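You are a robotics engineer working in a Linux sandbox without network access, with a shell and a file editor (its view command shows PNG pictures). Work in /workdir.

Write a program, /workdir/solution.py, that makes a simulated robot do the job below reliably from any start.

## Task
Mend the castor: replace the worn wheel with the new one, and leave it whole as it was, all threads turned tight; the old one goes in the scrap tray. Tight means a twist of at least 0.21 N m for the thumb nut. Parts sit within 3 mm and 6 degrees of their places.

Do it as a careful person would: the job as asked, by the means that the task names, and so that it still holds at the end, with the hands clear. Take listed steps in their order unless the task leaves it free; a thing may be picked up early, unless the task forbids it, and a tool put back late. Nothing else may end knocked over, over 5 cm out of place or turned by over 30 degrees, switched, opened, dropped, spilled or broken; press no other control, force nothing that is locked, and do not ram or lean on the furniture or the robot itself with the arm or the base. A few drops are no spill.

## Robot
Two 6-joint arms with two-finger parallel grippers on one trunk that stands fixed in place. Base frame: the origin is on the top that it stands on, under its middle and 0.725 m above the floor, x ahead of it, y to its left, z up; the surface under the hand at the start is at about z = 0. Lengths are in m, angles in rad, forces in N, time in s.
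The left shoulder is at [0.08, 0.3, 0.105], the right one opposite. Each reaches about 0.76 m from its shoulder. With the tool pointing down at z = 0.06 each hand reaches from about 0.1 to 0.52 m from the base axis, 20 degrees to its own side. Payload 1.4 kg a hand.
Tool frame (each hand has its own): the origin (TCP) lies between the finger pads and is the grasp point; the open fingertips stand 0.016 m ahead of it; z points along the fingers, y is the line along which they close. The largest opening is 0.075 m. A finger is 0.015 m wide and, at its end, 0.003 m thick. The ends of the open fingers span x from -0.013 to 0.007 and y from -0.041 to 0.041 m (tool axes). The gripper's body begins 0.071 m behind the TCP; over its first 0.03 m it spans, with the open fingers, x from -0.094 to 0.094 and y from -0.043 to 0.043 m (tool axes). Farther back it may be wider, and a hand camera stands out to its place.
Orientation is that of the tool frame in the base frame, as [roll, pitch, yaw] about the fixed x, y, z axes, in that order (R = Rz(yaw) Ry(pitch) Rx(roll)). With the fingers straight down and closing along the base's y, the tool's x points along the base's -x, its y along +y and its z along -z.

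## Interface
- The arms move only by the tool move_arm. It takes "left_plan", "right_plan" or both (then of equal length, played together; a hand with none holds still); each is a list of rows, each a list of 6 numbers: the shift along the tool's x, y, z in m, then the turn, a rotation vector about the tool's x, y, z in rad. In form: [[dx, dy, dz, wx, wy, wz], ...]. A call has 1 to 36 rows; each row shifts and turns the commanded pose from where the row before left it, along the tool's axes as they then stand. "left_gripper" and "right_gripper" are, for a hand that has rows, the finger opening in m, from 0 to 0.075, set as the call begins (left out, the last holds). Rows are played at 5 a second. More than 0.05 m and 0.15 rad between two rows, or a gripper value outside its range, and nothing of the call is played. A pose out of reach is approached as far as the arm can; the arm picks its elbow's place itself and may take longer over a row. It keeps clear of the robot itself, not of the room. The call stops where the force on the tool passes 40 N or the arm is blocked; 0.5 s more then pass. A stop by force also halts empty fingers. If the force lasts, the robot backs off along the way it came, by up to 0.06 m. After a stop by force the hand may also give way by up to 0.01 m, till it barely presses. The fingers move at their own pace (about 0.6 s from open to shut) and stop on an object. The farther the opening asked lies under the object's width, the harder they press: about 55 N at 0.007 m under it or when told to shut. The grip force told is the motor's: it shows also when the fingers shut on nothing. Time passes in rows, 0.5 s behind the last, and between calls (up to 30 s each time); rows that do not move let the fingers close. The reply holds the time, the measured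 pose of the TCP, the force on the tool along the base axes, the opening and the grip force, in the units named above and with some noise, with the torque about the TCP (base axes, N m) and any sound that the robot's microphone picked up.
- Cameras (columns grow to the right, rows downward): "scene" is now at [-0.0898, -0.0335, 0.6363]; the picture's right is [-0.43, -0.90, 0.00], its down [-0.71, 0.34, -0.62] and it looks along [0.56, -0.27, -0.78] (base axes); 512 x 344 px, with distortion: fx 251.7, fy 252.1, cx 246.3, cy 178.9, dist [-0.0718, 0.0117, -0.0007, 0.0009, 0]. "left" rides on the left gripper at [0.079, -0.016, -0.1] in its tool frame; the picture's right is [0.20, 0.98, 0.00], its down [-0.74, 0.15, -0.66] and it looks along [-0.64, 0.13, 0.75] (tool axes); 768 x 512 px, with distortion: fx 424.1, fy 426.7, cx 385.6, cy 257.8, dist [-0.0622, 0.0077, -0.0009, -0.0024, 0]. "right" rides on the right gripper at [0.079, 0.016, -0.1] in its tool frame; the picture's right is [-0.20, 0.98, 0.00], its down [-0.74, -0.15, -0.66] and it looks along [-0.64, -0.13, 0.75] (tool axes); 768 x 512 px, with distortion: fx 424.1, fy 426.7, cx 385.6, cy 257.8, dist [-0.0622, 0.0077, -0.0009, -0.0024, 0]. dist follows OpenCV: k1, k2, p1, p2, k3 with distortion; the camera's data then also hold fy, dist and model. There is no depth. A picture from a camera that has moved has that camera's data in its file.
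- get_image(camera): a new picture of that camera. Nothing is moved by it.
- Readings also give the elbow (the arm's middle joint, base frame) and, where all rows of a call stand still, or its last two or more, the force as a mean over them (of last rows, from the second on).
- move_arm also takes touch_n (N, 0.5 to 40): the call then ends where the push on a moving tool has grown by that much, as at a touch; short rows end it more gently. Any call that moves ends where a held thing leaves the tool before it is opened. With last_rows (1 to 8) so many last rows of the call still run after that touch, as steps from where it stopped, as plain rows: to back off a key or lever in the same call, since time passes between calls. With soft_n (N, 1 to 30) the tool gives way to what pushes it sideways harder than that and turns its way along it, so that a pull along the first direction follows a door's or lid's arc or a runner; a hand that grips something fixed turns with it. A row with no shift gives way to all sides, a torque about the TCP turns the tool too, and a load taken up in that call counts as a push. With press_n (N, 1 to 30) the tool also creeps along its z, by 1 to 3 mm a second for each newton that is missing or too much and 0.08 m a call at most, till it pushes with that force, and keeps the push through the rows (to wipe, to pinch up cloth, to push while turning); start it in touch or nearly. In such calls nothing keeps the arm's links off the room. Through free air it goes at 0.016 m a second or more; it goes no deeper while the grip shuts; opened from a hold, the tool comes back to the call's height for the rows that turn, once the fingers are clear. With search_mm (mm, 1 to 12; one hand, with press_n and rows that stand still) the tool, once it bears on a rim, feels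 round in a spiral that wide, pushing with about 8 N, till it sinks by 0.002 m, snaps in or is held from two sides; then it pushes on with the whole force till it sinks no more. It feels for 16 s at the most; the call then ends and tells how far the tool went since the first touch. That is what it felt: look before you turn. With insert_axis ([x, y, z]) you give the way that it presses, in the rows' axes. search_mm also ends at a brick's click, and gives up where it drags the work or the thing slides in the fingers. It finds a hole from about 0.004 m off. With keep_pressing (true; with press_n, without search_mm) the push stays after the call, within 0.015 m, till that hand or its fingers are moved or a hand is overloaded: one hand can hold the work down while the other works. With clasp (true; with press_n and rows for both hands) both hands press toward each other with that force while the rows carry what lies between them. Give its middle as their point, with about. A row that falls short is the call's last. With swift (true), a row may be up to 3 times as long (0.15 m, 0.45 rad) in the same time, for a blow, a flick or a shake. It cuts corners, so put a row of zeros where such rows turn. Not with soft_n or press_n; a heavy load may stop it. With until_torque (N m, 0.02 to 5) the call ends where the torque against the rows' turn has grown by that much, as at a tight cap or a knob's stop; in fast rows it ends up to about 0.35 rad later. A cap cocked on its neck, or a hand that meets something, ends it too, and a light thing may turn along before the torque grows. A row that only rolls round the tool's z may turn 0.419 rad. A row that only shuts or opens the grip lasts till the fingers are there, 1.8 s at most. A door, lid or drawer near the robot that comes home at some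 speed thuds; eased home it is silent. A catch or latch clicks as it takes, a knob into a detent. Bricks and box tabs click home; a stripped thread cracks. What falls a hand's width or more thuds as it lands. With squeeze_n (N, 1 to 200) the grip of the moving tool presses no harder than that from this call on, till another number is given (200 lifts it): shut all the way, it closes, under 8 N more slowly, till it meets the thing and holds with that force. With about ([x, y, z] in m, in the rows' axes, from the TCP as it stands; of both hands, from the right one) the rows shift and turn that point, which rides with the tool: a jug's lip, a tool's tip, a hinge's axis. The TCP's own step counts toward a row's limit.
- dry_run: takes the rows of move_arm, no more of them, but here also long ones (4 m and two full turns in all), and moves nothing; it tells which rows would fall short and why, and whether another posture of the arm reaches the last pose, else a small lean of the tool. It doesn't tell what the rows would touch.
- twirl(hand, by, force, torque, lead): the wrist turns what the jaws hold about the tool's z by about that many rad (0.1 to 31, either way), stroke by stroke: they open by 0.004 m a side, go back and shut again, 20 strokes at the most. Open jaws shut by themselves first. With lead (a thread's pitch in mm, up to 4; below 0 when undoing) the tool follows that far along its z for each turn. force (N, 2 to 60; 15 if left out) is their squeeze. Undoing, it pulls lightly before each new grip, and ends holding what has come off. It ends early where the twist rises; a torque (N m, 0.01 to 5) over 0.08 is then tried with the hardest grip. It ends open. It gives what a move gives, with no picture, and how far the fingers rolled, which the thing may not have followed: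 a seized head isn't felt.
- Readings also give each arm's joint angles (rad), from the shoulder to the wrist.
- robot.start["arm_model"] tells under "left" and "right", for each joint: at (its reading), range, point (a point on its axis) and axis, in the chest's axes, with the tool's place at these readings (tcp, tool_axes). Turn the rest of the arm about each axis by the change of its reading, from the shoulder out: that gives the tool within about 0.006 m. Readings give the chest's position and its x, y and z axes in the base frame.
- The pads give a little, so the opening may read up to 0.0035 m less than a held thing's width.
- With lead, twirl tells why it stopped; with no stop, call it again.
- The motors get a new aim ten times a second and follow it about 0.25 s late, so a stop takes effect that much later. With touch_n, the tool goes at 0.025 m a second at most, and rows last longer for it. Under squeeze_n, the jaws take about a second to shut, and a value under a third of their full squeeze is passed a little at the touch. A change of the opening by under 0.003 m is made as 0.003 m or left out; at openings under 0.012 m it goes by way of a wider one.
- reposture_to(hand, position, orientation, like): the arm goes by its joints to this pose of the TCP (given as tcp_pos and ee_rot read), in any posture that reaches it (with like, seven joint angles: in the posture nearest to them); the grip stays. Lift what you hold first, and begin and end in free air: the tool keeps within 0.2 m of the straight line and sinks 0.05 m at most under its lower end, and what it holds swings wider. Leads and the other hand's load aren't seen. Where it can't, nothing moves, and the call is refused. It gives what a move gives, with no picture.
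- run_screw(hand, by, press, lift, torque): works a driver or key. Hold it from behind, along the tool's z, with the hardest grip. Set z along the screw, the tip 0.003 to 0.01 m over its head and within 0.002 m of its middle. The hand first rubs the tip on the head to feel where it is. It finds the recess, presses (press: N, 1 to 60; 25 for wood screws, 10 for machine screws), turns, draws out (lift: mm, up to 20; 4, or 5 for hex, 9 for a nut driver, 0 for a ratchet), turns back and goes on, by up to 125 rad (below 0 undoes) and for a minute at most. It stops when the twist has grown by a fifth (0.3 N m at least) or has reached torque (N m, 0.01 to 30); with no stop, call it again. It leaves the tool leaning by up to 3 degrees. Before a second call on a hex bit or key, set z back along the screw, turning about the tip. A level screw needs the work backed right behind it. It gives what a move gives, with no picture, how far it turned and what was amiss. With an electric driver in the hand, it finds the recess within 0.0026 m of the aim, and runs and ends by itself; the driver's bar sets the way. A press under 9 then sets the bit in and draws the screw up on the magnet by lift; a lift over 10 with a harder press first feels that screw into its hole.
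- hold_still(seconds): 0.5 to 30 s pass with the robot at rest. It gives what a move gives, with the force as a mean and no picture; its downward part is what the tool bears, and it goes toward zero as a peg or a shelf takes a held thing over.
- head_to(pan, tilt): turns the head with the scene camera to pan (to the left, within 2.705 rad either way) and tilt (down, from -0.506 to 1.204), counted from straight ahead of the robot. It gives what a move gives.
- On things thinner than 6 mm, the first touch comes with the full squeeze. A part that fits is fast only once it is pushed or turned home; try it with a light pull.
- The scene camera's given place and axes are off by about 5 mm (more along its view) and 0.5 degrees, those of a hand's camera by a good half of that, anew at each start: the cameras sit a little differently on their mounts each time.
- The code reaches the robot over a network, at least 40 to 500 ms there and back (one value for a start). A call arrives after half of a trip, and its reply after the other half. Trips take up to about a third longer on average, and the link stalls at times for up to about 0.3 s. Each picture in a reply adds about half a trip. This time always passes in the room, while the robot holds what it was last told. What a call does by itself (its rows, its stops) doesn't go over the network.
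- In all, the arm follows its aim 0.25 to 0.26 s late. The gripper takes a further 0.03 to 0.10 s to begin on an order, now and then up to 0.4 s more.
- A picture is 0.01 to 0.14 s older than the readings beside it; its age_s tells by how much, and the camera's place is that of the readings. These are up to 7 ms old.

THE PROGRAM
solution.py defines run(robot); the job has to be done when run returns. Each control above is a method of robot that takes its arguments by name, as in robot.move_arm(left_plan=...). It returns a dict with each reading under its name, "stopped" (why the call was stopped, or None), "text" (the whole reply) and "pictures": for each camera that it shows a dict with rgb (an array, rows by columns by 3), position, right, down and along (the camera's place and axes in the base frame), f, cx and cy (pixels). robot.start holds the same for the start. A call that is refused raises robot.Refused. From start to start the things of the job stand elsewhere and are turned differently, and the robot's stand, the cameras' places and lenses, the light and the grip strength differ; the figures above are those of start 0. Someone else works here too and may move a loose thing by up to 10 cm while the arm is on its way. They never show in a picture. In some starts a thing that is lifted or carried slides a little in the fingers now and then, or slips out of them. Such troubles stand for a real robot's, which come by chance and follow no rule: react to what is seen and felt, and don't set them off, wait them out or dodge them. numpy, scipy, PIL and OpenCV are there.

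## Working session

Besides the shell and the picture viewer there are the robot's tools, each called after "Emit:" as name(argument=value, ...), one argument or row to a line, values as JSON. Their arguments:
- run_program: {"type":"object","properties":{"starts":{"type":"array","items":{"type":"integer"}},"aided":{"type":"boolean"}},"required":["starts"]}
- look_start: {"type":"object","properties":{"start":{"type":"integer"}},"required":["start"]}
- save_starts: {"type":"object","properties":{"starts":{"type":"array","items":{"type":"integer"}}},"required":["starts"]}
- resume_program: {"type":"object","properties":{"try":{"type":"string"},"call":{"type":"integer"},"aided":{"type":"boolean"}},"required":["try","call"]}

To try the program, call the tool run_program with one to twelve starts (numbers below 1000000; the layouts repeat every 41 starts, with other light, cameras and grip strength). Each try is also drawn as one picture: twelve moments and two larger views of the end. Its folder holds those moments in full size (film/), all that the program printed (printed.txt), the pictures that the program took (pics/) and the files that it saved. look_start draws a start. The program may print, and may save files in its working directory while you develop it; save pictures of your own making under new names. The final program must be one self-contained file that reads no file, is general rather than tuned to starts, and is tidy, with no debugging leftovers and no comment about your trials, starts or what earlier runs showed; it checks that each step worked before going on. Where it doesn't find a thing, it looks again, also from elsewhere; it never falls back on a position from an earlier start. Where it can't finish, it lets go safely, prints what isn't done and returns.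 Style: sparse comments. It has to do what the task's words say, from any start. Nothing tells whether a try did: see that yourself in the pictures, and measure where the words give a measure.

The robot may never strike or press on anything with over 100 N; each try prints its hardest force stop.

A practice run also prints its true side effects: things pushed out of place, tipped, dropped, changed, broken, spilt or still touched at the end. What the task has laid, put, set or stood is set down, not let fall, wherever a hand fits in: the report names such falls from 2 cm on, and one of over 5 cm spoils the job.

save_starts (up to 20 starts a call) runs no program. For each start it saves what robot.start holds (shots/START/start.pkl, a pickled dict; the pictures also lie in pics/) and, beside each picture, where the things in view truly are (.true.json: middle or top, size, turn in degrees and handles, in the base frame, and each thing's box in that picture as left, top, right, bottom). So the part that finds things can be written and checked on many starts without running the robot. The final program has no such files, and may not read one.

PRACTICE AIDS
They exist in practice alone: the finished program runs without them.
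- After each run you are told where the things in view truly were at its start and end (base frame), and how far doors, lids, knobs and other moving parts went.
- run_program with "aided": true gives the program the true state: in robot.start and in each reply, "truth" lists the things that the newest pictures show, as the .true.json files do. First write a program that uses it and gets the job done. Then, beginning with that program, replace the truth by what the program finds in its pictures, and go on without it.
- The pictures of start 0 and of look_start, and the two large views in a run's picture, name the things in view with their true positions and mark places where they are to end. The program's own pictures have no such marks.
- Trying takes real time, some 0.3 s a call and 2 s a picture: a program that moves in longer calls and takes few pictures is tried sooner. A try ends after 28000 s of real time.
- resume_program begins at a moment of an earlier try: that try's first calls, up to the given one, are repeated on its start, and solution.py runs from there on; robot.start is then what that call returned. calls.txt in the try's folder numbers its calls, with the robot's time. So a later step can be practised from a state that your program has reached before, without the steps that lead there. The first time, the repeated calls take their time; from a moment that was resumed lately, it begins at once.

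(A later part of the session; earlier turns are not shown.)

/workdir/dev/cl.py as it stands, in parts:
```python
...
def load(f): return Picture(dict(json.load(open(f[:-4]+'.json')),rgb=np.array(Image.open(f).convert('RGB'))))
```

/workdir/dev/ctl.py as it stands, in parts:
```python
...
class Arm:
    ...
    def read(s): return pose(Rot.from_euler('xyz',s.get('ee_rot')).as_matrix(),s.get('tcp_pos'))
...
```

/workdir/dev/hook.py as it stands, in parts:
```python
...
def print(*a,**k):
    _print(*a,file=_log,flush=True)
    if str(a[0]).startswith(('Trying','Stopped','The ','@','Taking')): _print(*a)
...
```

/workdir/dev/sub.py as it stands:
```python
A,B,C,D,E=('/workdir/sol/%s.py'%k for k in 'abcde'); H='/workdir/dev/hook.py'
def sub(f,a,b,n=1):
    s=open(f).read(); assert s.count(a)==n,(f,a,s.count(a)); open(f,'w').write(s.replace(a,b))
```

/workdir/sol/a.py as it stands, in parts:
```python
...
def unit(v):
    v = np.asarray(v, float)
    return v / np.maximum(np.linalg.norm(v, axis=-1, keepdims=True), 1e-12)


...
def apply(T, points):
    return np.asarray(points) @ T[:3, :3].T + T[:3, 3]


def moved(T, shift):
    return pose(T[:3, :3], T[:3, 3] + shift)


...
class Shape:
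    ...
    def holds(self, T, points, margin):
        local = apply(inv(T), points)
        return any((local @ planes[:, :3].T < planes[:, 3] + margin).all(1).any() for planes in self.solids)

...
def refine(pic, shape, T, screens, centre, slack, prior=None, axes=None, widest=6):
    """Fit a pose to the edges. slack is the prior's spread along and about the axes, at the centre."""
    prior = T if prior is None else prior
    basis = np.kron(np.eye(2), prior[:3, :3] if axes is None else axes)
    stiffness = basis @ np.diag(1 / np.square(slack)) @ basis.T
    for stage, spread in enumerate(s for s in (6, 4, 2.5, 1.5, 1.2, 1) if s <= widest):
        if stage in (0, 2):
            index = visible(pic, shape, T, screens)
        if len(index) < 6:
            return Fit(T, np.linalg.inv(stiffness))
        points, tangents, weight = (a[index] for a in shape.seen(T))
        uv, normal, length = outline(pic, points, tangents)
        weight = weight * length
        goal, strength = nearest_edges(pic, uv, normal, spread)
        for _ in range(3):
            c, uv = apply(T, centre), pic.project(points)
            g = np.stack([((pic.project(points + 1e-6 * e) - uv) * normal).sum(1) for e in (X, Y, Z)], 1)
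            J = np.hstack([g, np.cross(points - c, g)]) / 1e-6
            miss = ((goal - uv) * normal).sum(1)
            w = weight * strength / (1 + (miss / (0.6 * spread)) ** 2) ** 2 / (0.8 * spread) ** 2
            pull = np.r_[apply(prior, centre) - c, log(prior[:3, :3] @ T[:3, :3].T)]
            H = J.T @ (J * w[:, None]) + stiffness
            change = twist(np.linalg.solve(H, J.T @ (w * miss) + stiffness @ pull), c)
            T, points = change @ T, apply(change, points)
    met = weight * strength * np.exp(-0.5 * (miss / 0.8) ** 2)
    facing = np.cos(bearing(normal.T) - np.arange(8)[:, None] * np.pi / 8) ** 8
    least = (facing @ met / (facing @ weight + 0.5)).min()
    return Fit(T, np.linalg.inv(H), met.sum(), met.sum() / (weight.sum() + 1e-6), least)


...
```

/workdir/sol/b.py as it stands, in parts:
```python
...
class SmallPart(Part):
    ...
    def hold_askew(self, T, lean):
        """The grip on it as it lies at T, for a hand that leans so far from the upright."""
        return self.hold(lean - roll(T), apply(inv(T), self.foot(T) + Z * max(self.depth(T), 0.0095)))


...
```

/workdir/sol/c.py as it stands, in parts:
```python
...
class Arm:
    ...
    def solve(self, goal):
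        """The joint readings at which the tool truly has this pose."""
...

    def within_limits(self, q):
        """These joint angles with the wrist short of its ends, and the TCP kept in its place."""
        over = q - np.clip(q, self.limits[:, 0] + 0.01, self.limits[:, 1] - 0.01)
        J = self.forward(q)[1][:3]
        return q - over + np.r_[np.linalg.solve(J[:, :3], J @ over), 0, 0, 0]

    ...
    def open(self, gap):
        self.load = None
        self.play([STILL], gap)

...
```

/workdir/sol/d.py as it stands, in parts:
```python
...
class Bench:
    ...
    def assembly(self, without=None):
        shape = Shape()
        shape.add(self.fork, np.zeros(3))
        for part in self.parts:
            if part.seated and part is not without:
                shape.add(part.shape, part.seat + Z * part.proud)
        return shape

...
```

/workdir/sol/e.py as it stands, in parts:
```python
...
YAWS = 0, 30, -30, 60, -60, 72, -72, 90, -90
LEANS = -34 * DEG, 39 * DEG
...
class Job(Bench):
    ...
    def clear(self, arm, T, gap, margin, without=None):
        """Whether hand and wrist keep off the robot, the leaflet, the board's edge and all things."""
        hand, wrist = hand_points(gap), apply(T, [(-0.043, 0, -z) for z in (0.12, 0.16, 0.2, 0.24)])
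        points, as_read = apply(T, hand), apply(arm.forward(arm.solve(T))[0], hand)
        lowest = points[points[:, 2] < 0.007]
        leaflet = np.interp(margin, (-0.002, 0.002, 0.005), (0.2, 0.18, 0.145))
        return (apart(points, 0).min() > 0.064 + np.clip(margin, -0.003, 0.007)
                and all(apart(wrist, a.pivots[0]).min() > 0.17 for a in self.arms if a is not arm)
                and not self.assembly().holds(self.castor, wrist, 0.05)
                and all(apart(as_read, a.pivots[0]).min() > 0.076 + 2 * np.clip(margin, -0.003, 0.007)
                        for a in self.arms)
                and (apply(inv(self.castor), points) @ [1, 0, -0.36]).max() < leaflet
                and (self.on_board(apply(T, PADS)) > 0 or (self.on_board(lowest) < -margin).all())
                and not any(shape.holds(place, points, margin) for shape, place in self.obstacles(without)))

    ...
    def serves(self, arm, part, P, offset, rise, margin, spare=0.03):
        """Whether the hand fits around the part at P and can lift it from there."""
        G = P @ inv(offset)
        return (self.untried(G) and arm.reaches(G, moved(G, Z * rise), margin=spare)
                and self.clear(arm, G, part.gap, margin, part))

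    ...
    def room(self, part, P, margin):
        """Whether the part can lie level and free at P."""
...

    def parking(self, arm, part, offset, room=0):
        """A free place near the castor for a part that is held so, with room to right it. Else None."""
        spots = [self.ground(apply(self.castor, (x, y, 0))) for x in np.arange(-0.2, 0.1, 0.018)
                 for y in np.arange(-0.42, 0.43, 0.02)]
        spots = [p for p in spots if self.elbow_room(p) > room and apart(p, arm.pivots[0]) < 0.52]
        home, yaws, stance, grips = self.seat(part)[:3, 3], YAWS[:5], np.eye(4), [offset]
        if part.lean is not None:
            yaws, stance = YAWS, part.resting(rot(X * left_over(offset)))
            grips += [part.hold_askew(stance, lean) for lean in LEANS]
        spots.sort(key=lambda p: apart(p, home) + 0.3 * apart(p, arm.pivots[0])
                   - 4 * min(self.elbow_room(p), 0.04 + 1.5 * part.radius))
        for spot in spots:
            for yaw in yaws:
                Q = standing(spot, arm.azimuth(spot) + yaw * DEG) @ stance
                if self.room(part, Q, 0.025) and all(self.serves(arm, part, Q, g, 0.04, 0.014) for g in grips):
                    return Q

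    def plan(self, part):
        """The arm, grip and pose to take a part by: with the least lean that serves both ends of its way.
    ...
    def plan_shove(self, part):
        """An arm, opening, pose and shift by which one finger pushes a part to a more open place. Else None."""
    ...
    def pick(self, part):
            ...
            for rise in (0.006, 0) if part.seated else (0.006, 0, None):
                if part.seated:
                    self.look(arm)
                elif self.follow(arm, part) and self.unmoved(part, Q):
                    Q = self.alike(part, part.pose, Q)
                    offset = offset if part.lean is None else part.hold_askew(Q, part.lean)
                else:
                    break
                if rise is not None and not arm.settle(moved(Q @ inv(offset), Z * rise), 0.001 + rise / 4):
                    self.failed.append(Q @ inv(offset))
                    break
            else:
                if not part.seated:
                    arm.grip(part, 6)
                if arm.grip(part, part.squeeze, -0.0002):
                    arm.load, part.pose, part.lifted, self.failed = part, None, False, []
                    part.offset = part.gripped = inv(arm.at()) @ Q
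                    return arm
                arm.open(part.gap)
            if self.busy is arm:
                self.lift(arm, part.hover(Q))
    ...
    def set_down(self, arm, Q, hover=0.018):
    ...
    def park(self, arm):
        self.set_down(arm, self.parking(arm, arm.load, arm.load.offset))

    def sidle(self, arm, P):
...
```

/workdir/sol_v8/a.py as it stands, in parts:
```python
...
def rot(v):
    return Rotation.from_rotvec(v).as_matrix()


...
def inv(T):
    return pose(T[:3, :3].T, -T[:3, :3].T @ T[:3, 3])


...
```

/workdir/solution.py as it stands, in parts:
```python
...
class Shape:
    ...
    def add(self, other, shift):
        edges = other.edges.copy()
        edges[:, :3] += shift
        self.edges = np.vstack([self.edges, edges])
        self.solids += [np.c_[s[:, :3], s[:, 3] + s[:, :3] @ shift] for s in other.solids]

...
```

```bash
cd /workdir && cat dev/e22.py; cat dev/e20.py; cat dev/e21.py; cat dev/mk.sh dev/clean.sh dev/cn.sh dev/ev.sh
```

```text
D.limit=3900; D.case=None; D.short=False
CASES=[('remove','cap'),('remove','spacer'),('install','spacer'),('install','spacer'),('install','cap'),('install','cap'),('install','cap'),('install','axle nut')]
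_take=Job.take
def take(j,part):
    a=_take(j,part)
    if D.case==(j.steps[0][0].__name__,part.name):
        D.case=None; ang=D.rng.uniform(-20,200)*DEG; r=D.rng.uniform(.028,.034)
        P=j.on_stud(a,part,part.offset,-1)
        j.travel(a,a.leaning(moved(P,[r*np.cos(ang),r*np.sin(ang),.135-P[2,3]])@inv(part.offset)))
        print('@ DROP',part.name,j.steps[0][0].__name__,rel(j,a.holding()[:3,3])); a.load=None
        a.play([STILL]*2,a.sense('finger_gap')+.006); a.play([STILL]*2,0); a.load=part; D.short=True
        raise Slipped('the %s slipped out of the fingers'%part.name)
    return a
Job.take=take
_seek,_inspect=Job.seek,Job.inspect
class Enough(Exception): pass
def inspect(j,*a):
    D.views+=1
    if D.short and D.views>9: raise Enough
    return _inspect(j,*a)
def seek(j,thing,hint=None):
    D.views=0
    try: return _seek(j,thing,hint)
    except Enough: thing.pose=None; print('   seek cut short'); return False
Job.seek,Job.inspect=seek,inspect
_run=run
def run(robot):
    D.rng=np.random.default_rng(int(np.asarray(robot.start['pictures']['scene']['rgb'],dtype=np.int64).sum()))
    D.case=CASES[D.rng.integers(len(CASES))]; print('@ case',D.case)
    _run(robot)

D.limit=3600; D.when=None; D.tried=set()
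ODDS={'cap':.75,'axle nut':.3,'rear nut':.3,'spacer':.3,'side plate':.2,'worn wheel':.12,'new wheel':.12}
_take=Job.take
def take(j,part):
    key=(len(j.steps),part.name); D.when=None
    if key not in D.tried and D.rng.random()<ODDS[part.name]: D.when=D.rng.uniform(.03,.5)
    D.tried.add(key); return _take(j,part)
Job.take=take
_p2=Arm.play
def play2(a,rows,gap=None,**o):
    part=a.load
    if part and part.lifted and gap is None and D.when is not None:
        for k,row in enumerate(rows):
            D.when-=np.linalg.norm(row[:3])+.002
            if D.when<0:
                D.when=None
                if k: _p2(a,rows[:k],None,**o)
                print('@ DROP',part.name,'step',17-len(a.job.steps),rel(a.job,a.holding()[:3,3])); a.load=None
                _p2(a,rows[k:k+1]+[STILL],a.sense('finger_gap')+.006); _p2(a,[STILL]*2,0); a.load=part
                raise Slipped('the %s slipped out of the fingers'%part.name)
    return _p2(a,rows,gap,**o)
Arm.play=play2
_run=run
def run(robot):
    D.rng=np.random.default_rng(int(np.asarray(robot.start['pictures']['scene']['rgb'],dtype=np.int64).sum()))
    _run(robot)

def resume(robot,runs):
    import glob
    c=robot.start['clock']; best=[]
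    for run in runs:
        for f in glob.glob('/workdir/runs/%s/log.txt'%run):
            k=0
            for l in open(f):
                if l.startswith('STEP'): k=int(l.split()[1])
                if l.startswith('SAVED'): _,n,t=l.split(); best.append((abs(float(t)-c),-k,f[:-7]+n+'.state',n))
    _,k,f,n=min(best); print('@ restore',f,-k,c); j=restore(robot,f); j.steps=j.steps[-k:]
    return j,n[0]=='r'
def go(robot,runs,count=99,limit=1500):
    j,rec=resume(robot,runs); D.limit=limit; j.steps=j.steps[:count]; Job.survey=lambda j:None
    try:
        if rec: j.recover(j.steps[0][1])
        j.mend(); print('@ DONE')
    except Trouble as t: print('@ FAILED',t)
    save(j,'end'); j.withdraw()
def run(robot): go(robot,['060_start224','060_start206','059_start187'],1)
#!/bin/bash
cd /workdir; cat sol/a.py sol/b.py sol/c.py sol/d.py sol/e.py "$@" > solution.py; python3 -c "import ast;ast.parse(open('solution.py').read())"
#!/bin/bash
cd /workdir; cat sol/a.py sol/b.py sol/c.py sol/d.py sol/e.py | grep -v -e 'if TRACE:' -e '# DEV$' > solution.py; python3 -m pyflakes solution.py 2>/dev/null; python3 -c "import ast;ast.parse(open('solution.py').read())"; awk 'length>115{print FILENAME": "FNR": "length}' solution.py; wc -l solution.py
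#!/bin/bash
# list call numbers of saved states: cn.sh RUN START
d=$(ls -d /workdir/runs/$(printf %03d $1)_start$2 | head -1)
python3 - $d <<'P'
import sys,os
d=sys.argv[1]; L=[l.split() for l in open(d+'/calls.txt') if l.strip()[0].isdigit()]
f=d+'/log.txt' if os.path.exists(d+'/log.txt') else d+'/printed.txt'
out=[]
for l in open(f):
    if l.startswith('SAVED'):
        _,n,t=l.split(); k=[i for i,c in enumerate(L) if c[3]!='get_image' and float(c[1])<=float(t)+.051][-1]; out.append('%s:%s'%(n,L[k][0]))
print(d.split('/')[-1],*out)
P
#!/bin/bash
for d in /workdir/runs/$(printf %03d $1)_*; do echo "== ${d##*/} taps $(awk '/^STEP/{s=$2} /lower False/{n[s]++} END{for(k=10;k<16;k++) printf "%d ",n[k]}' $d/log.txt)"; grep -nE "^(Trying|Stopped|Traceback)|NOT FOUND|GRIP|slipped|reach" $d/log.txt | cut -c1-130 | head -${2:-12}; done
python3 /workdir/dev/slides.py $1
```

```bash
cd /workdir && python3 - <<'EOF'
import json,glob
for s in (0,1,2):
    f=glob.glob('shots/%d/pics/*scene*.true.json'%s)[0]
    t=json.load(open(f))
    t=t if isinstance(t,list) else t.get('things',t)
    for x in t:
        if s==0 or 'leaf' in x['name'] or 'fork' in x['name']: print(s,{k:v for k,v in x.items() if k not in('box',)})
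EOF
grep -n -E "PLAN|PARK|Trying|Stopped|RECOVER|SHOVE|GRIP|truth.*cap|  !|@" runs/065_start173/log.txt | tail -32 | cut -c1-190
```

```text
0 {'name': 'new wheel', 'centre': [0.308, 0.042, 0.031], 'size': [0.124, 0.121, 0.044], 'yaw': 170.0, 'tilt': 0, 'foot_top_z': [0.009, 0.053]}
0 {'name': 'side plate', 'centre': [0.3, -0.159, 0.099], 'size': [0.12, 0.034, 0.01], 'yaw': -90.0, 'tilt': 0, 'foot_top_z': [0.094, 0.104]}
0 {'name': 'thumb nut', 'centre': [0.3, -0.203, 0.111], 'size': [0.03, 0.03, 0.014], 'yaw': -90.0, 'tilt': 0, 'foot_top_z': [0.104, 0.118]}
0 {'name': 'thumb nut', 'centre': [0.3, -0.115, 0.111], 'size': [0.03, 0.03, 0.014], 'yaw': -90.0, 'tilt': 0, 'foot_top_z': [0.104, 0.118]}
0 {'name': 'yellow axle cap', 'centre': [0.3, -0.115, 0.126], 'size': [0.018, 0.018, 0.015], 'yaw': -90.0, 'tilt': 0, 'foot_top_z': [0.119, 0.134]}
0 {'name': 'worn wheel', 'centre': [0.3, -0.115, 0.059], 'size': [0.124, 0.121, 0.044], 'yaw': -90.0, 'tilt': 0, 'foot_top_z': [0.037, 0.081]}
0 {'name': 'castor fork in its holder', 'centre': [0.3, -0.178, 0.068], 'size': [0.205, 0.1, 0.119], 'yaw': -90.0, 'tilt': 0, 'foot_top_z': [0.009, 0.128]}
0 {'name': 'scrap tray', 'centre': [0.31, -0.45, 0.023], 'size': [0.17, 0.17, 0.028], 'yaw': -90.0, 'tilt': 0, 'foot_top_z': [0.009, 0.037]}
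0 {'name': 'repair board', 'centre': [0.32, -0.115, 0.005], 'size': [0.92, 0.23, 0.009], 'yaw': -90.0, 'tilt': 0, 'foot_top_z': [0.0, 0.009]}
0 {'name': 'castor leaflet', 'centre': [0.572, -0.118, 0.133], 'size': [0.42, 0.193, 0.265], 'yaw': -93.0, 'tilt': 0, 'foot_top_z': [0.0, 0.265]}
0 {'name': 'yut throwing stick', 'centre': [0.43, 0.582, 0.046], 'size': [0.024, 0.17, 0.014], 'yaw': -90.0, 'tilt': 0, 'foot_top_z': [0.039, 0.053]}
0 {'name': 'yut throwing stick', 'centre': [0.43, 0.614, 0.046], 'size': [0.024, 0.17, 0.014], 'yaw': -90.0, 'tilt': 0, 'foot_top_z': [0.039, 0.053]}
0 {'name': 'game tray', 'centre': [0.43, 0.63, 0.05], 'size': [0.22, 0.15, 0.03], 'yaw': -180.0, 'tilt': 0, 'foot_top_z': [0.035, 0.065]}
0 {'name': 'new year envelope', 'centre': [0.65, 0.65, 0.036], 'corners': [[0.687, 0.556, 0.035], [0.703, 0.736, 0.035], [0.613, 0.744, 0.035], [0.597, 0.564, 0.035]], 'top_z': 0.036, 'own_corners': [[0.597, 0.564, 0.035], [0.687, 0.556, 0.035], [0.703, 0.736, 0.035], [0.613, 0.744, 0.035]], 'lies_open': 1.0}
1 {'name': 'castor leaflet', 'centre': [0.546, 0.115, 0.133], 'size': [0.42, 0.193, 0.265], 'yaw': -91.0, 'tilt': 0, 'foot_top_z': [0.0, 0.265]}
1 {'name': 'castor fork in its holder', 'centre': [0.25, -0.028, 0.068], 'size': [0.205, 0.1, 0.119], 'yaw': -90.0, 'tilt': 0, 'foot_top_z': [0.009, 0.128]}
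2 {'name': 'castor fork in its holder', 'centre': [0.3, -0.178, 0.068], 'size': [0.205, 0.1, 0.119], 'yaw': -90.0, 'tilt': 0, 'foot_top_z': [0.009, 0.128]}
2 {'name': 'castor leaflet', 'centre': [0.563, 0.008, 0.133], 'size': [0.42, 0.193, 0.265], 'yaw': -92.0, 'tilt': 0, 'foot_top_z': [0.0, 0.265]}
378:PARK [ 68.6 200.5   8.6] yaw 60.0
379:PLAN side plate left lean 6.0 at [  0.3 -44.   94. ] yaw -42.6
385:PARK [ 68.6 200.5   8.6] yaw 60.0
394:PARK [-146.   -1.    0.] yaw 0.0
395:PLAN spacer left lean 3.0 at [ 0.  0. 81.] yaw 0.0
401:PARK [-146.   -1.    0.] yaw 0.0
410:PARK [ 49.5 360.4   8.6] yaw 0.0
411:PLAN new wheel left lean 9.0 at [ 0.  0. 37.] yaw 0.0
417:PARK [ 49.5 360.4   8.6] yaw 0.0
456:Trying again: the cap was not found.
457:RECOVER cap
459:     truth yellow axle cap [-27. -14.  32.] 115.0 143
479:     truth yellow axle cap [-27. -14.  32.] 115.0 143
480:PARK [-191.9 -179.    12.8] yaw -58.3
481:PLAN cap right lean RIGHTING 2.5 roll 142.5 left 106.0 at [-32.7 -12.9  40.8] yaw 116.1
491:PARK [-192. -179.   13.] yaw -58.3
492:   ! stopped in row 7 (right hand): the arm was blocked (forearm on something outside); the commanded pose is now the measured one ['the right forearm leant on something, up to 25 N']
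493:Trying again: the right arm was stopped: stopped in row 7 (right hand): the arm was blocked (forearm on something outside); the commanded pose is now the measured one.
494:RECOVER cap
496:     truth yellow axle cap [-27. -12.  32.] 117.0 143
498:PARK none
499:Trying again: there is no room to put the cap down.
500:RECOVER cap
502:     truth yellow axle cap [-197. -179.   46.] -59.0 107
504:PARK none
505:Trying again: there is no room to put the cap down.
506:RECOVER cap
508:     truth yellow axle cap [-197. -179.   46.] -59.0 107
510:PARK none
511:Trying again: there is no room to put the cap down.
512:Stopped: the cap failed too often. Not done: gather the cap, install the new wheel, install the spacer, install the side plate, install the rear nut, install the axle nut, install the ca
514:PARK none
```

```bash
cd /workdir && cat dev/t38.py; cat dev/t17.py
```

```text
import sys; sys.path.insert(0,'/workdir/dev')
from t17 import *
for s in map(int,sys.argv[1:]):
  for rep in range(3):
    j=setup(s); rng=np.random.default_rng(s*10+rep+1000*int(os.environ.get("SEED",0)))
    for a in j.arms: a.error[:9]=rng.normal(0,1,9)*np.r_[np.array([1,.5,.5,2,2,3])*DEG,[.005]*3]
    p=(j.cap,j.axle_nut,j.cap)[rep]; j.cap.seated=p.seated=False; ang=(180,rng.choice([90,180]),90)[rep]
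    while True:
        spot=j.ground(j.castor[:3,3]+[rng.uniform(-.16,.14),rng.uniform(-.25,.2),0]); P=standing(spot,rng.uniform(0,6.3))@p.resting(rot(X*ang*DEG))
        if not any(sh.holds(T,apply(P,p.shape.edges[:,:3]),0) for sh,T in j.obstacles(p)) and abs(j.on_board(spot))>.009: break
    p.pose=P; out=['%d %s %d at %s:'%(s,p.name,ang,np.round((spot-j.castor[:3,3])[:2]*1e3))]; t0=time.time()
    try:
        for k in range(6):
            a,o,Q=j.plan(p)
            if p.lean is None: out.append('OK %s%d %s'%(a.name[0],tilt(o)/DEG,j.on_stud(a,p,o,-.01) is not None)); break
            p.pose=None; Q=j.parking(a,p,o); r=left_over(o); h=bearing(Q[:3,0])+np.pi/2
            out.append('%s%d>%d(%d,%d;%d)'%(a.name[0],p.lean/DEG,r/DEG,*((Q-j.castor)[:2,3]*1e3),wrap(h-a.azimuth(Q[:3,3]))/DEG))
            p.pose=standing(j.ground(apply(Q,p.middle))+[*rng.normal(0,.003,2),0],h+rng.normal(0,.04))@p.resting(rot(X*(np.round(r/(np.pi/2))*np.pi/2+rng.normal(0,.05))))
    except Trouble as e: out.append('FAIL')
    print(*out,'%.0fs'%(time.time()-t0),flush=True)
import pickle,glob,sys,json,time,os
exec(''.join(open('/workdir/sol/%s.py'%k).read() for k in 'abcde'))
np.set_printoptions(suppress=True,linewidth=200)
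def truth(s):
    T={}
    for f in glob.glob('/workdir/shots/%d/pics/*.true.json'%s):
        d=json.load(open(f))
        for t in (d if isinstance(d,list) else d['things']): T[t['name']]=t
    return T
def setup(s):
    class R: start=pickle.load(open('/workdir/shots/%d/start.pkl'%s,'rb'))
    j=Job(R); T=truth(s); c=np.array(T['worn wheel']['centre'])*[1,1,0]; j.castor=pose(p=c); j.tray.pose=pose(p=c+[.01,-.335,.009])
    if 'new wheel' in T:
        t=T['new wheel']; m=np.array(t['centre']); R_=rot(-X*(t.get('tilt') or 0)*DEG); j.new.pose=pose(R_,m-R_@j.new.middle)
    return j
if __name__=='__main__':
  for s in map(int,sys.argv[1:]):
    j=setup(s); rng=np.random.default_rng(s+int(os.environ.get("SEED",0)))
    for a in j.arms: a.error[:9]=rng.normal(0,1,9)*np.r_[np.array([1,.5,.5,2,2,3])*DEG,[.005]*3]
    out=['%d (%.2f,%.3f) new %s |'%(s,*j.castor[:2,3],None if j.new.pose is None else np.round((j.new.pose-j.castor)[:2,3]*1e3))]; t0=time.time()
    try:
        for p in(j.cap,j.axle_nut,j.rear_nut,j.plate,j.spacer,j.worn):
            if p in j.nuts: p.proud=THREAD
            a,o,Q=j.plan(p); p.seated=False; p.proud=0
            p.pose=j.in_tray(a,o) if p is j.worn else j.parking(a,p,o); p.pose=twist(np.r_[rng.normal(0,.002,2),0,0,0,rng.normal(0,.04)],p.pose[:3,3])@p.pose
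            out.append('%s:%s%d%s'%(p.name[:2],a.name[0],round(tilt(o)/DEG),'' if p is j.worn else '(%d,%d)'%tuple((p.pose-j.castor)[:2,3]*1e3)))
        out.append('|')
        for p in(j.new,j.spacer,j.plate,j.rear_nut,j.axle_nut,j.cap):
            for rep in range(2):
                a,o,Q=j.plan(p); out.append('%s:%s%d'%(p.name[:2],a.name[0],round(tilt(o)/DEG)))
                if j.on_stud(a,p,o,-.01) is not None: break
                p.pose=None; p.pose=j.parking(a,p,o); out.append('RELAY(%d,%d)'%tuple((p.pose-j.castor)[:2,3]*1e3))
            p.seated=True; p.pose=None
    except Trouble as e: out.append('FAIL %s'%e)
    print(*out,'%.0fs'%(time.time()-t0),flush=True)
```

```bash
cd /workdir && (python3 dev/t38.py 0 3 5 7 > /tmp/r0a.txt 2>&1 & python3 dev/t38.py 1 9 17 34 > /tmp/r0b.txt 2>&1; wait); cat > /tmp/e3.py <<'EOF'
import sys; sys.path.insert(0,'/workdir/dev')
from sub import *
sub(C,'''    def within_limits(self, q):''','''    def wrist_motor(self, T):
        """Points in the motor that stands out from the wrist, with the tool at T."""
        out = rot(Z * self.solve(T)[5] * self.axes[5, 2]) @ -X
        return apply(T, np.outer((0.04, 0.07, 0.1), out) + (-0.044, 0, -0.166))

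    def within_limits(self, q):''')
sub(E,'''                and not self.assembly().holds(self.castor, wrist, 0.05)
''','''                and not self.assembly().holds(self.castor, wrist, 0.05)
                and not self.assembly().holds(self.castor, arm.wrist_motor(T), 0.038)
''')
sub(E,'''    def parking(self, arm, part, offset, room=0):
        """A free place near the castor for a part that is held so, with room to right it. Else None."""''','''    def parking(self, arm, part, offset, room=0, ample=True):
        """A free place near the castor for a part that is held so; if ample, with room to right it. Else None."""''')
sub(E,'''            grips += [part.hold_askew(stance, lean) for lean in LEANS]
''','''            grips += [part.hold_askew(stance, lean) for lean in LEANS if ample]
''')
sub(E,'''                if self.room(part, Q, 0.025) and all(self.serves(arm, part, Q, g, 0.04, 0.014) for g in grips):
                    return Q
''','''                if self.room(part, Q, gap + 0.011) and all(self.serves(arm, part, Q, g, 0.04, gap) for g in grips):
                    return Q
''')
sub(E,'''        if part.lean is not None:
            yaws, stance = YAWS''','''        gap = 0.014 if ample else 0.006
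        if part.lean is not None:
            yaws, stance = YAWS''')
sub(E,'''        self.set_down(arm, self.parking(arm, arm.load, arm.load.offset))
''','''        places = (self.parking(arm, arm.load, arm.load.offset, ample=ample) for ample in (True, False))
        self.set_down(arm, next((Q for Q in places if Q is not None), None))
''')
sub(E,'''                else:
                    break
                if rise is not None and not arm.settle''','''                else:
                    self.failed.append(Q @ inv(offset))
                    break
                if rise is not None and not arm.settle''')
EOF
python3 /tmp/e3.py; (python3 dev/t38.py 0 3 5 7 > /tmp/r1a.txt 2>&1 & python3 dev/t38.py 1 9 17 34 > /tmp/r1b.txt 2>&1; wait); cat /tmp/r0a.txt /tmp/r0b.txt | cut -c1-170; echo; cat /tmp/r1a.txt /tmp/r1b.txt | cut -c1-170
```

```text
Traceback (most recent call last):
  File "/workdir/dev/t38.py", line 14, in <module>
    a,o,Q=j.plan(p)
    ^^^^^
TypeError: cannot unpack non-iterable NoneType object
1 cap 180 at [ 112. -148.]: l32>113(-13,122;58) l39>11(-18,120;59) OK l6 True 16s
1 axle nut 180 at [  5. 191.]: l-34>-107(48,194;73) l-21>-31(-5,138;60) OK l6 True 17s
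1 cap 90 at [117. 146.]: l39>16(-17,120;59) OK l6 True 5s
9 cap 180 at [-124. -109.]: r39>107(-193,-177;-58) r39>11(-198,-179;-59) OK l3 True 21s
9 axle nut 180 at [-47. 102.]: l-34>-107(12,194;61) l-34>-14(15,198;60) OK l8 True 11s
9 cap 90 at [-40. 111.]: l14>41(-33,122;58) OK l8 True 8s
17 cap 180 at [-133.   16.]: r39>107(-134,142;88) l-34>-15(-21,119;60) OK r8 True 12s
17 axle nut 90 at [108. 173.]: l-21>77(-31,122;70) l-34>-12(-39,119;72) OK r8 True 4s
Traceback (most recent call last):
  File "/workdir/dev/t38.py", line 14, in <module>
    a,o,Q=j.plan(p)
    ^^^^^
TypeError: cannot unpack non-iterable NoneType object

Traceback (most recent call last):
  File "/workdir/dev/t38.py", line 14, in <module>
    a,o,Q=j.plan(p)
    ^^^^^
TypeError: cannot unpack non-iterable NoneType object
1 cap 180 at [ 112. -148.]: l32>113(-13,122;58) l39>11(-18,120;59) OK l6 True 18s
1 axle nut 180 at [  5. 191.]: l-34>-107(48,194;73) l-21>-31(-5,138;60) OK l6 True 18s
1 cap 90 at [117. 146.]: l39>16(-17,120;59) OK l6 True 6s
9 cap 180 at [-124. -109.]: l39>107(-30,120;29) l39>11(-146,-1;-29) OK l3 True 23s
9 axle nut 180 at [-47. 102.]: l-34>-107(12,194;61) l-34>-14(15,198;60) OK l8 True 15s
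9 cap 90 at [-40. 111.]: l14>41(-33,122;58) OK l8 True 11s
17 cap 180 at [-133.   16.]: r39>107(-134,142;88) r-34>-15(-126,139;90) OK r8 True 20s
17 axle nut 90 at [108. 173.]: l-21>77(-31,122;70) l-34>-12(-39,119;72) OK r8 True 4s
Traceback (most recent call last):
  File "/workdir/dev/t38.py", line 14, in <module>
    a,o,Q=j.plan(p)
    ^^^^^
TypeError: cannot unpack non-iterable NoneType object
```

```bash
cd /workdir && python3 - <<'EOF'
import sys; sys.path.insert(0,'/workdir/dev')
from sub import *
sub('dev/t38.py','''            a,o,Q=j.plan(p)
''','''            pl=j.plan(p)
            if pl is None:
                sh=j.plan_shove(p)
                if sh is None: raise Trouble
                p.pose=moved(p.pose,sh[3]-.006*unit(sh[3])); out.append('shove%d'%(np.linalg.norm(sh[3])*1e3)); continue
            a,o,Q=pl
''')
sub('dev/t38.py','range(6)','range(8)')
sub('dev/t17.py',"open('/workdir/sol/%s.py'%k)","open('/workdir/%s/%s.py'%(os.environ.get('SOL','sol'),k))")
EOF
(SOL=sol_old python3 dev/t38.py 0 3 4 5 34 37 > /tmp/r0a.txt 2>&1 & python3 dev/t38.py 0 3 4 5 34 37 > /tmp/r1a.txt 2>&1; wait); cat /tmp/r0a.txt | cut -c1-170; echo; cat /tmp/r1a.txt | cut -c1-170
```

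```text
0 cap 180 at [ -33. -237.]: shove126 r-15>-125(-205,18;-61) l-34>-16(-39,259;60) OK r12 True 68s
0 axle nut 180 at [-81.  88.]: r39>107(-193,22;-58) l26>-72(-44,257;61) l-27>-22(-40,258;60) OK r6 True 11s
0 cap 90 at [107.  99.]: l14>-65(-43,256;73) l-34>-21(-40,258;72) OK r6 True 8s
3 cap 180 at [ 105. -180.]: r-27>-113(-145,-66;30) l39>21(-35,120;59) OK r6 True 9s
3 axle nut 90 at [ 93. 154.]: l8>-59(-43,118;61) l-27>-26(-41,119;60) OK l12 True 4s
3 cap 90 at [-157.  -43.]: r14>-65(-145,-66;30) l39>15(-18,120;59) OK r6 True 8s
4 cap 180 at [-118.  -83.]: l-34>-107(-62,96;91) l-34>-18(-57,98;90) OK r6 True 17s
4 axle nut 180 at [-113. -125.]: l8>137(-15,120;59) l-34>-104(-26,118;61) l-34>-17(-22,119;60) OK r6 True 17s
4 cap 90 at [29. 91.]: l32>-83(-62,96;91) l-34>-18(-57,98;90) OK l8 True 10s
5 cap 180 at [  52. -222.]: l-27>-113(-43,116;61) l-34>-16(-39,118;60) OK l8 True 20s
5 axle nut 180 at [14. 81.]: l-34>-107(49,186;-61) l-21>-25(14,197;60) OK l6 True 19s
5 cap 90 at [-138.  -26.]: l39>16(-36,121;59) OK l6 True 9s
34 cap 180 at [-136. -242.]: FAIL 120s
34 axle nut 180 at [-16.  87.]: l39>107(-13,121;70) l-34>-15(-21,119;60) OK r6 True 3s
34 cap 90 at [-144. -129.]: shove96 r39>16(17,138;-89) OK r3 True 13s
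37 cap 180 at [112. -51.]: l39>107(-49,103;70) l-34>-17(-57,98;72) OK l6 True 23s
37 axle nut 90 at [-135.  -58.]: l8>-59(-43,117;61) l-27>-18(-39,119;60) OK l8 True 8s
37 cap 90 at [  58. -235.]: r-9>-41(-145,-144;30) OK l6 True 12s

0 cap 180 at [ -33. -237.]: shove126 r-15>-125(-205,18;-61) l39>16(-36,260;59) OK r12 True 79s
0 axle nut 180 at [-81.  88.]: r39>107(-193,22;-58) l26>-72(-44,257;61) l-27>-22(-40,258;60) OK r6 True 11s
0 cap 90 at [107.  99.]: l14>-65(-43,256;73) l-34>-21(-40,258;72) OK r6 True 10s
3 cap 180 at [ 105. -180.]: r-27>-113(-145,-66;30) l39>21(-35,120;59) OK r6 True 10s
3 axle nut 90 at [ 93. 154.]: l8>-59(-43,118;61) l-27>-26(-41,119;60) OK l12 True 5s
3 cap 90 at [-157.  -43.]: r14>-65(-145,-66;30) l39>15(-18,120;59) OK r6 True 11s
4 cap 180 at [-118.  -83.]: l-34>-107(-62,96;91) l-34>-18(-57,98;90) OK r6 True 18s
4 axle nut 180 at [-113. -125.]: l8>137(-15,120;59) l-34>-104(-26,118;61) l-34>-17(-22,119;60) OK r6 True 18s
4 cap 90 at [29. 91.]: l32>-83(-62,96;91) l-34>-18(-57,98;90) OK l8 True 12s
5 cap 180 at [  52. -222.]: l-27>-113(-43,116;61) l-34>-16(-39,118;60) OK l8 True 24s
5 axle nut 180 at [14. 81.]: l-34>-107(49,186;-61) l-21>-25(14,197;60) OK l6 True 22s
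5 cap 90 at [-138.  -26.]: l39>16(-36,121;59) OK l6 True 13s
34 cap 180 at [-136. -242.]: FAIL 127s
34 axle nut 180 at [-16.  87.]: l39>107(-13,121;70) l-34>-15(-21,119;60) OK r6 True 3s
34 cap 90 at [-144. -129.]: shove76 r39>16(17,138;-89) OK r3 True 15s
37 cap 180 at [112. -51.]: l39>107(-49,103;70) l-34>-17(-57,98;72) OK l6 True 16s
37 axle nut 90 at [-135.  -58.]: l8>-59(-43,117;61) l-27>-18(-39,119;60) OK l8 True 8s
37 cap 90 at [  58. -235.]: r-9>-41(-145,-144;30) OK l6 True 16s
```

```bash
cd /workdir && dev/clean.sh && cat > dev/unused.py <<'EOF'
import ast,re,collections
src=open('/workdir/solution.py').read(); t=ast.parse(src)
loads=collections.Counter(); defs=set()
for n in ast.walk(t):
    if isinstance(n,ast.Name): (loads.update([n.id]) if isinstance(n.ctx,ast.Load) else None)
    if isinstance(n,ast.Attribute):
        if isinstance(n.ctx,ast.Load): loads.update([n.attr])
        else: defs.add(n.attr)
    if isinstance(n,(ast.FunctionDef,ast.ClassDef)): defs.add(n.name)
    if isinstance(n,(ast.Import,ast.ImportFrom)): defs|={a.asname or a.name for a in n.names}
for n in t.body:
    if isinstance(n,ast.Assign): defs|={m.id for m in ast.walk(n) if isinstance(m,ast.Name) and isinstance(m.ctx,ast.Store)}
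print('unused',[d for d in defs if not loads[d]])
import builtins
glob={d for d in defs}|set(dir(builtins))
for f in ast.walk(t):
    if isinstance(f,ast.FunctionDef):
        st={m.id for m in ast.walk(f) if isinstance(m,ast.Name) and isinstance(m.ctx,ast.Store)}|{a.arg for m in ast.walk(f) if isinstance(m,ast.arguments) for a in m.args+[x for x in (m.vararg,m.kwarg) if x]+m.kwonlyargs}|{m.name for m in ast.walk(f) if isinstance(m,ast.ExceptHandler)}
        ld={m.id for m in ast.walk(f) if isinstance(m,ast.Name) and isinstance(m.ctx,ast.Load)}
        if st-ld-{'_','self',None}: print(f.name,'unused local',st-ld-{'_','self',None})
        if ld-st-glob: print(f.name,'unknown',ld-st-glob)
EOF
python3 dev/unused.py; grep -n -i -E "debug|trace|DEV|start [0-9]|trial" solution.py
```

```text
1866 solution.py
unused ['run']
slack unused local {'T'}
rating unused local {'pic'}
askew unused local {'T'}
slack unused local {'T'}
rating unused local {'pic'}
rating unused local {'pic'}
depth unused local {'T'}
slack unused local {'T'}
fitted unknown {'view', 'thing'}
```

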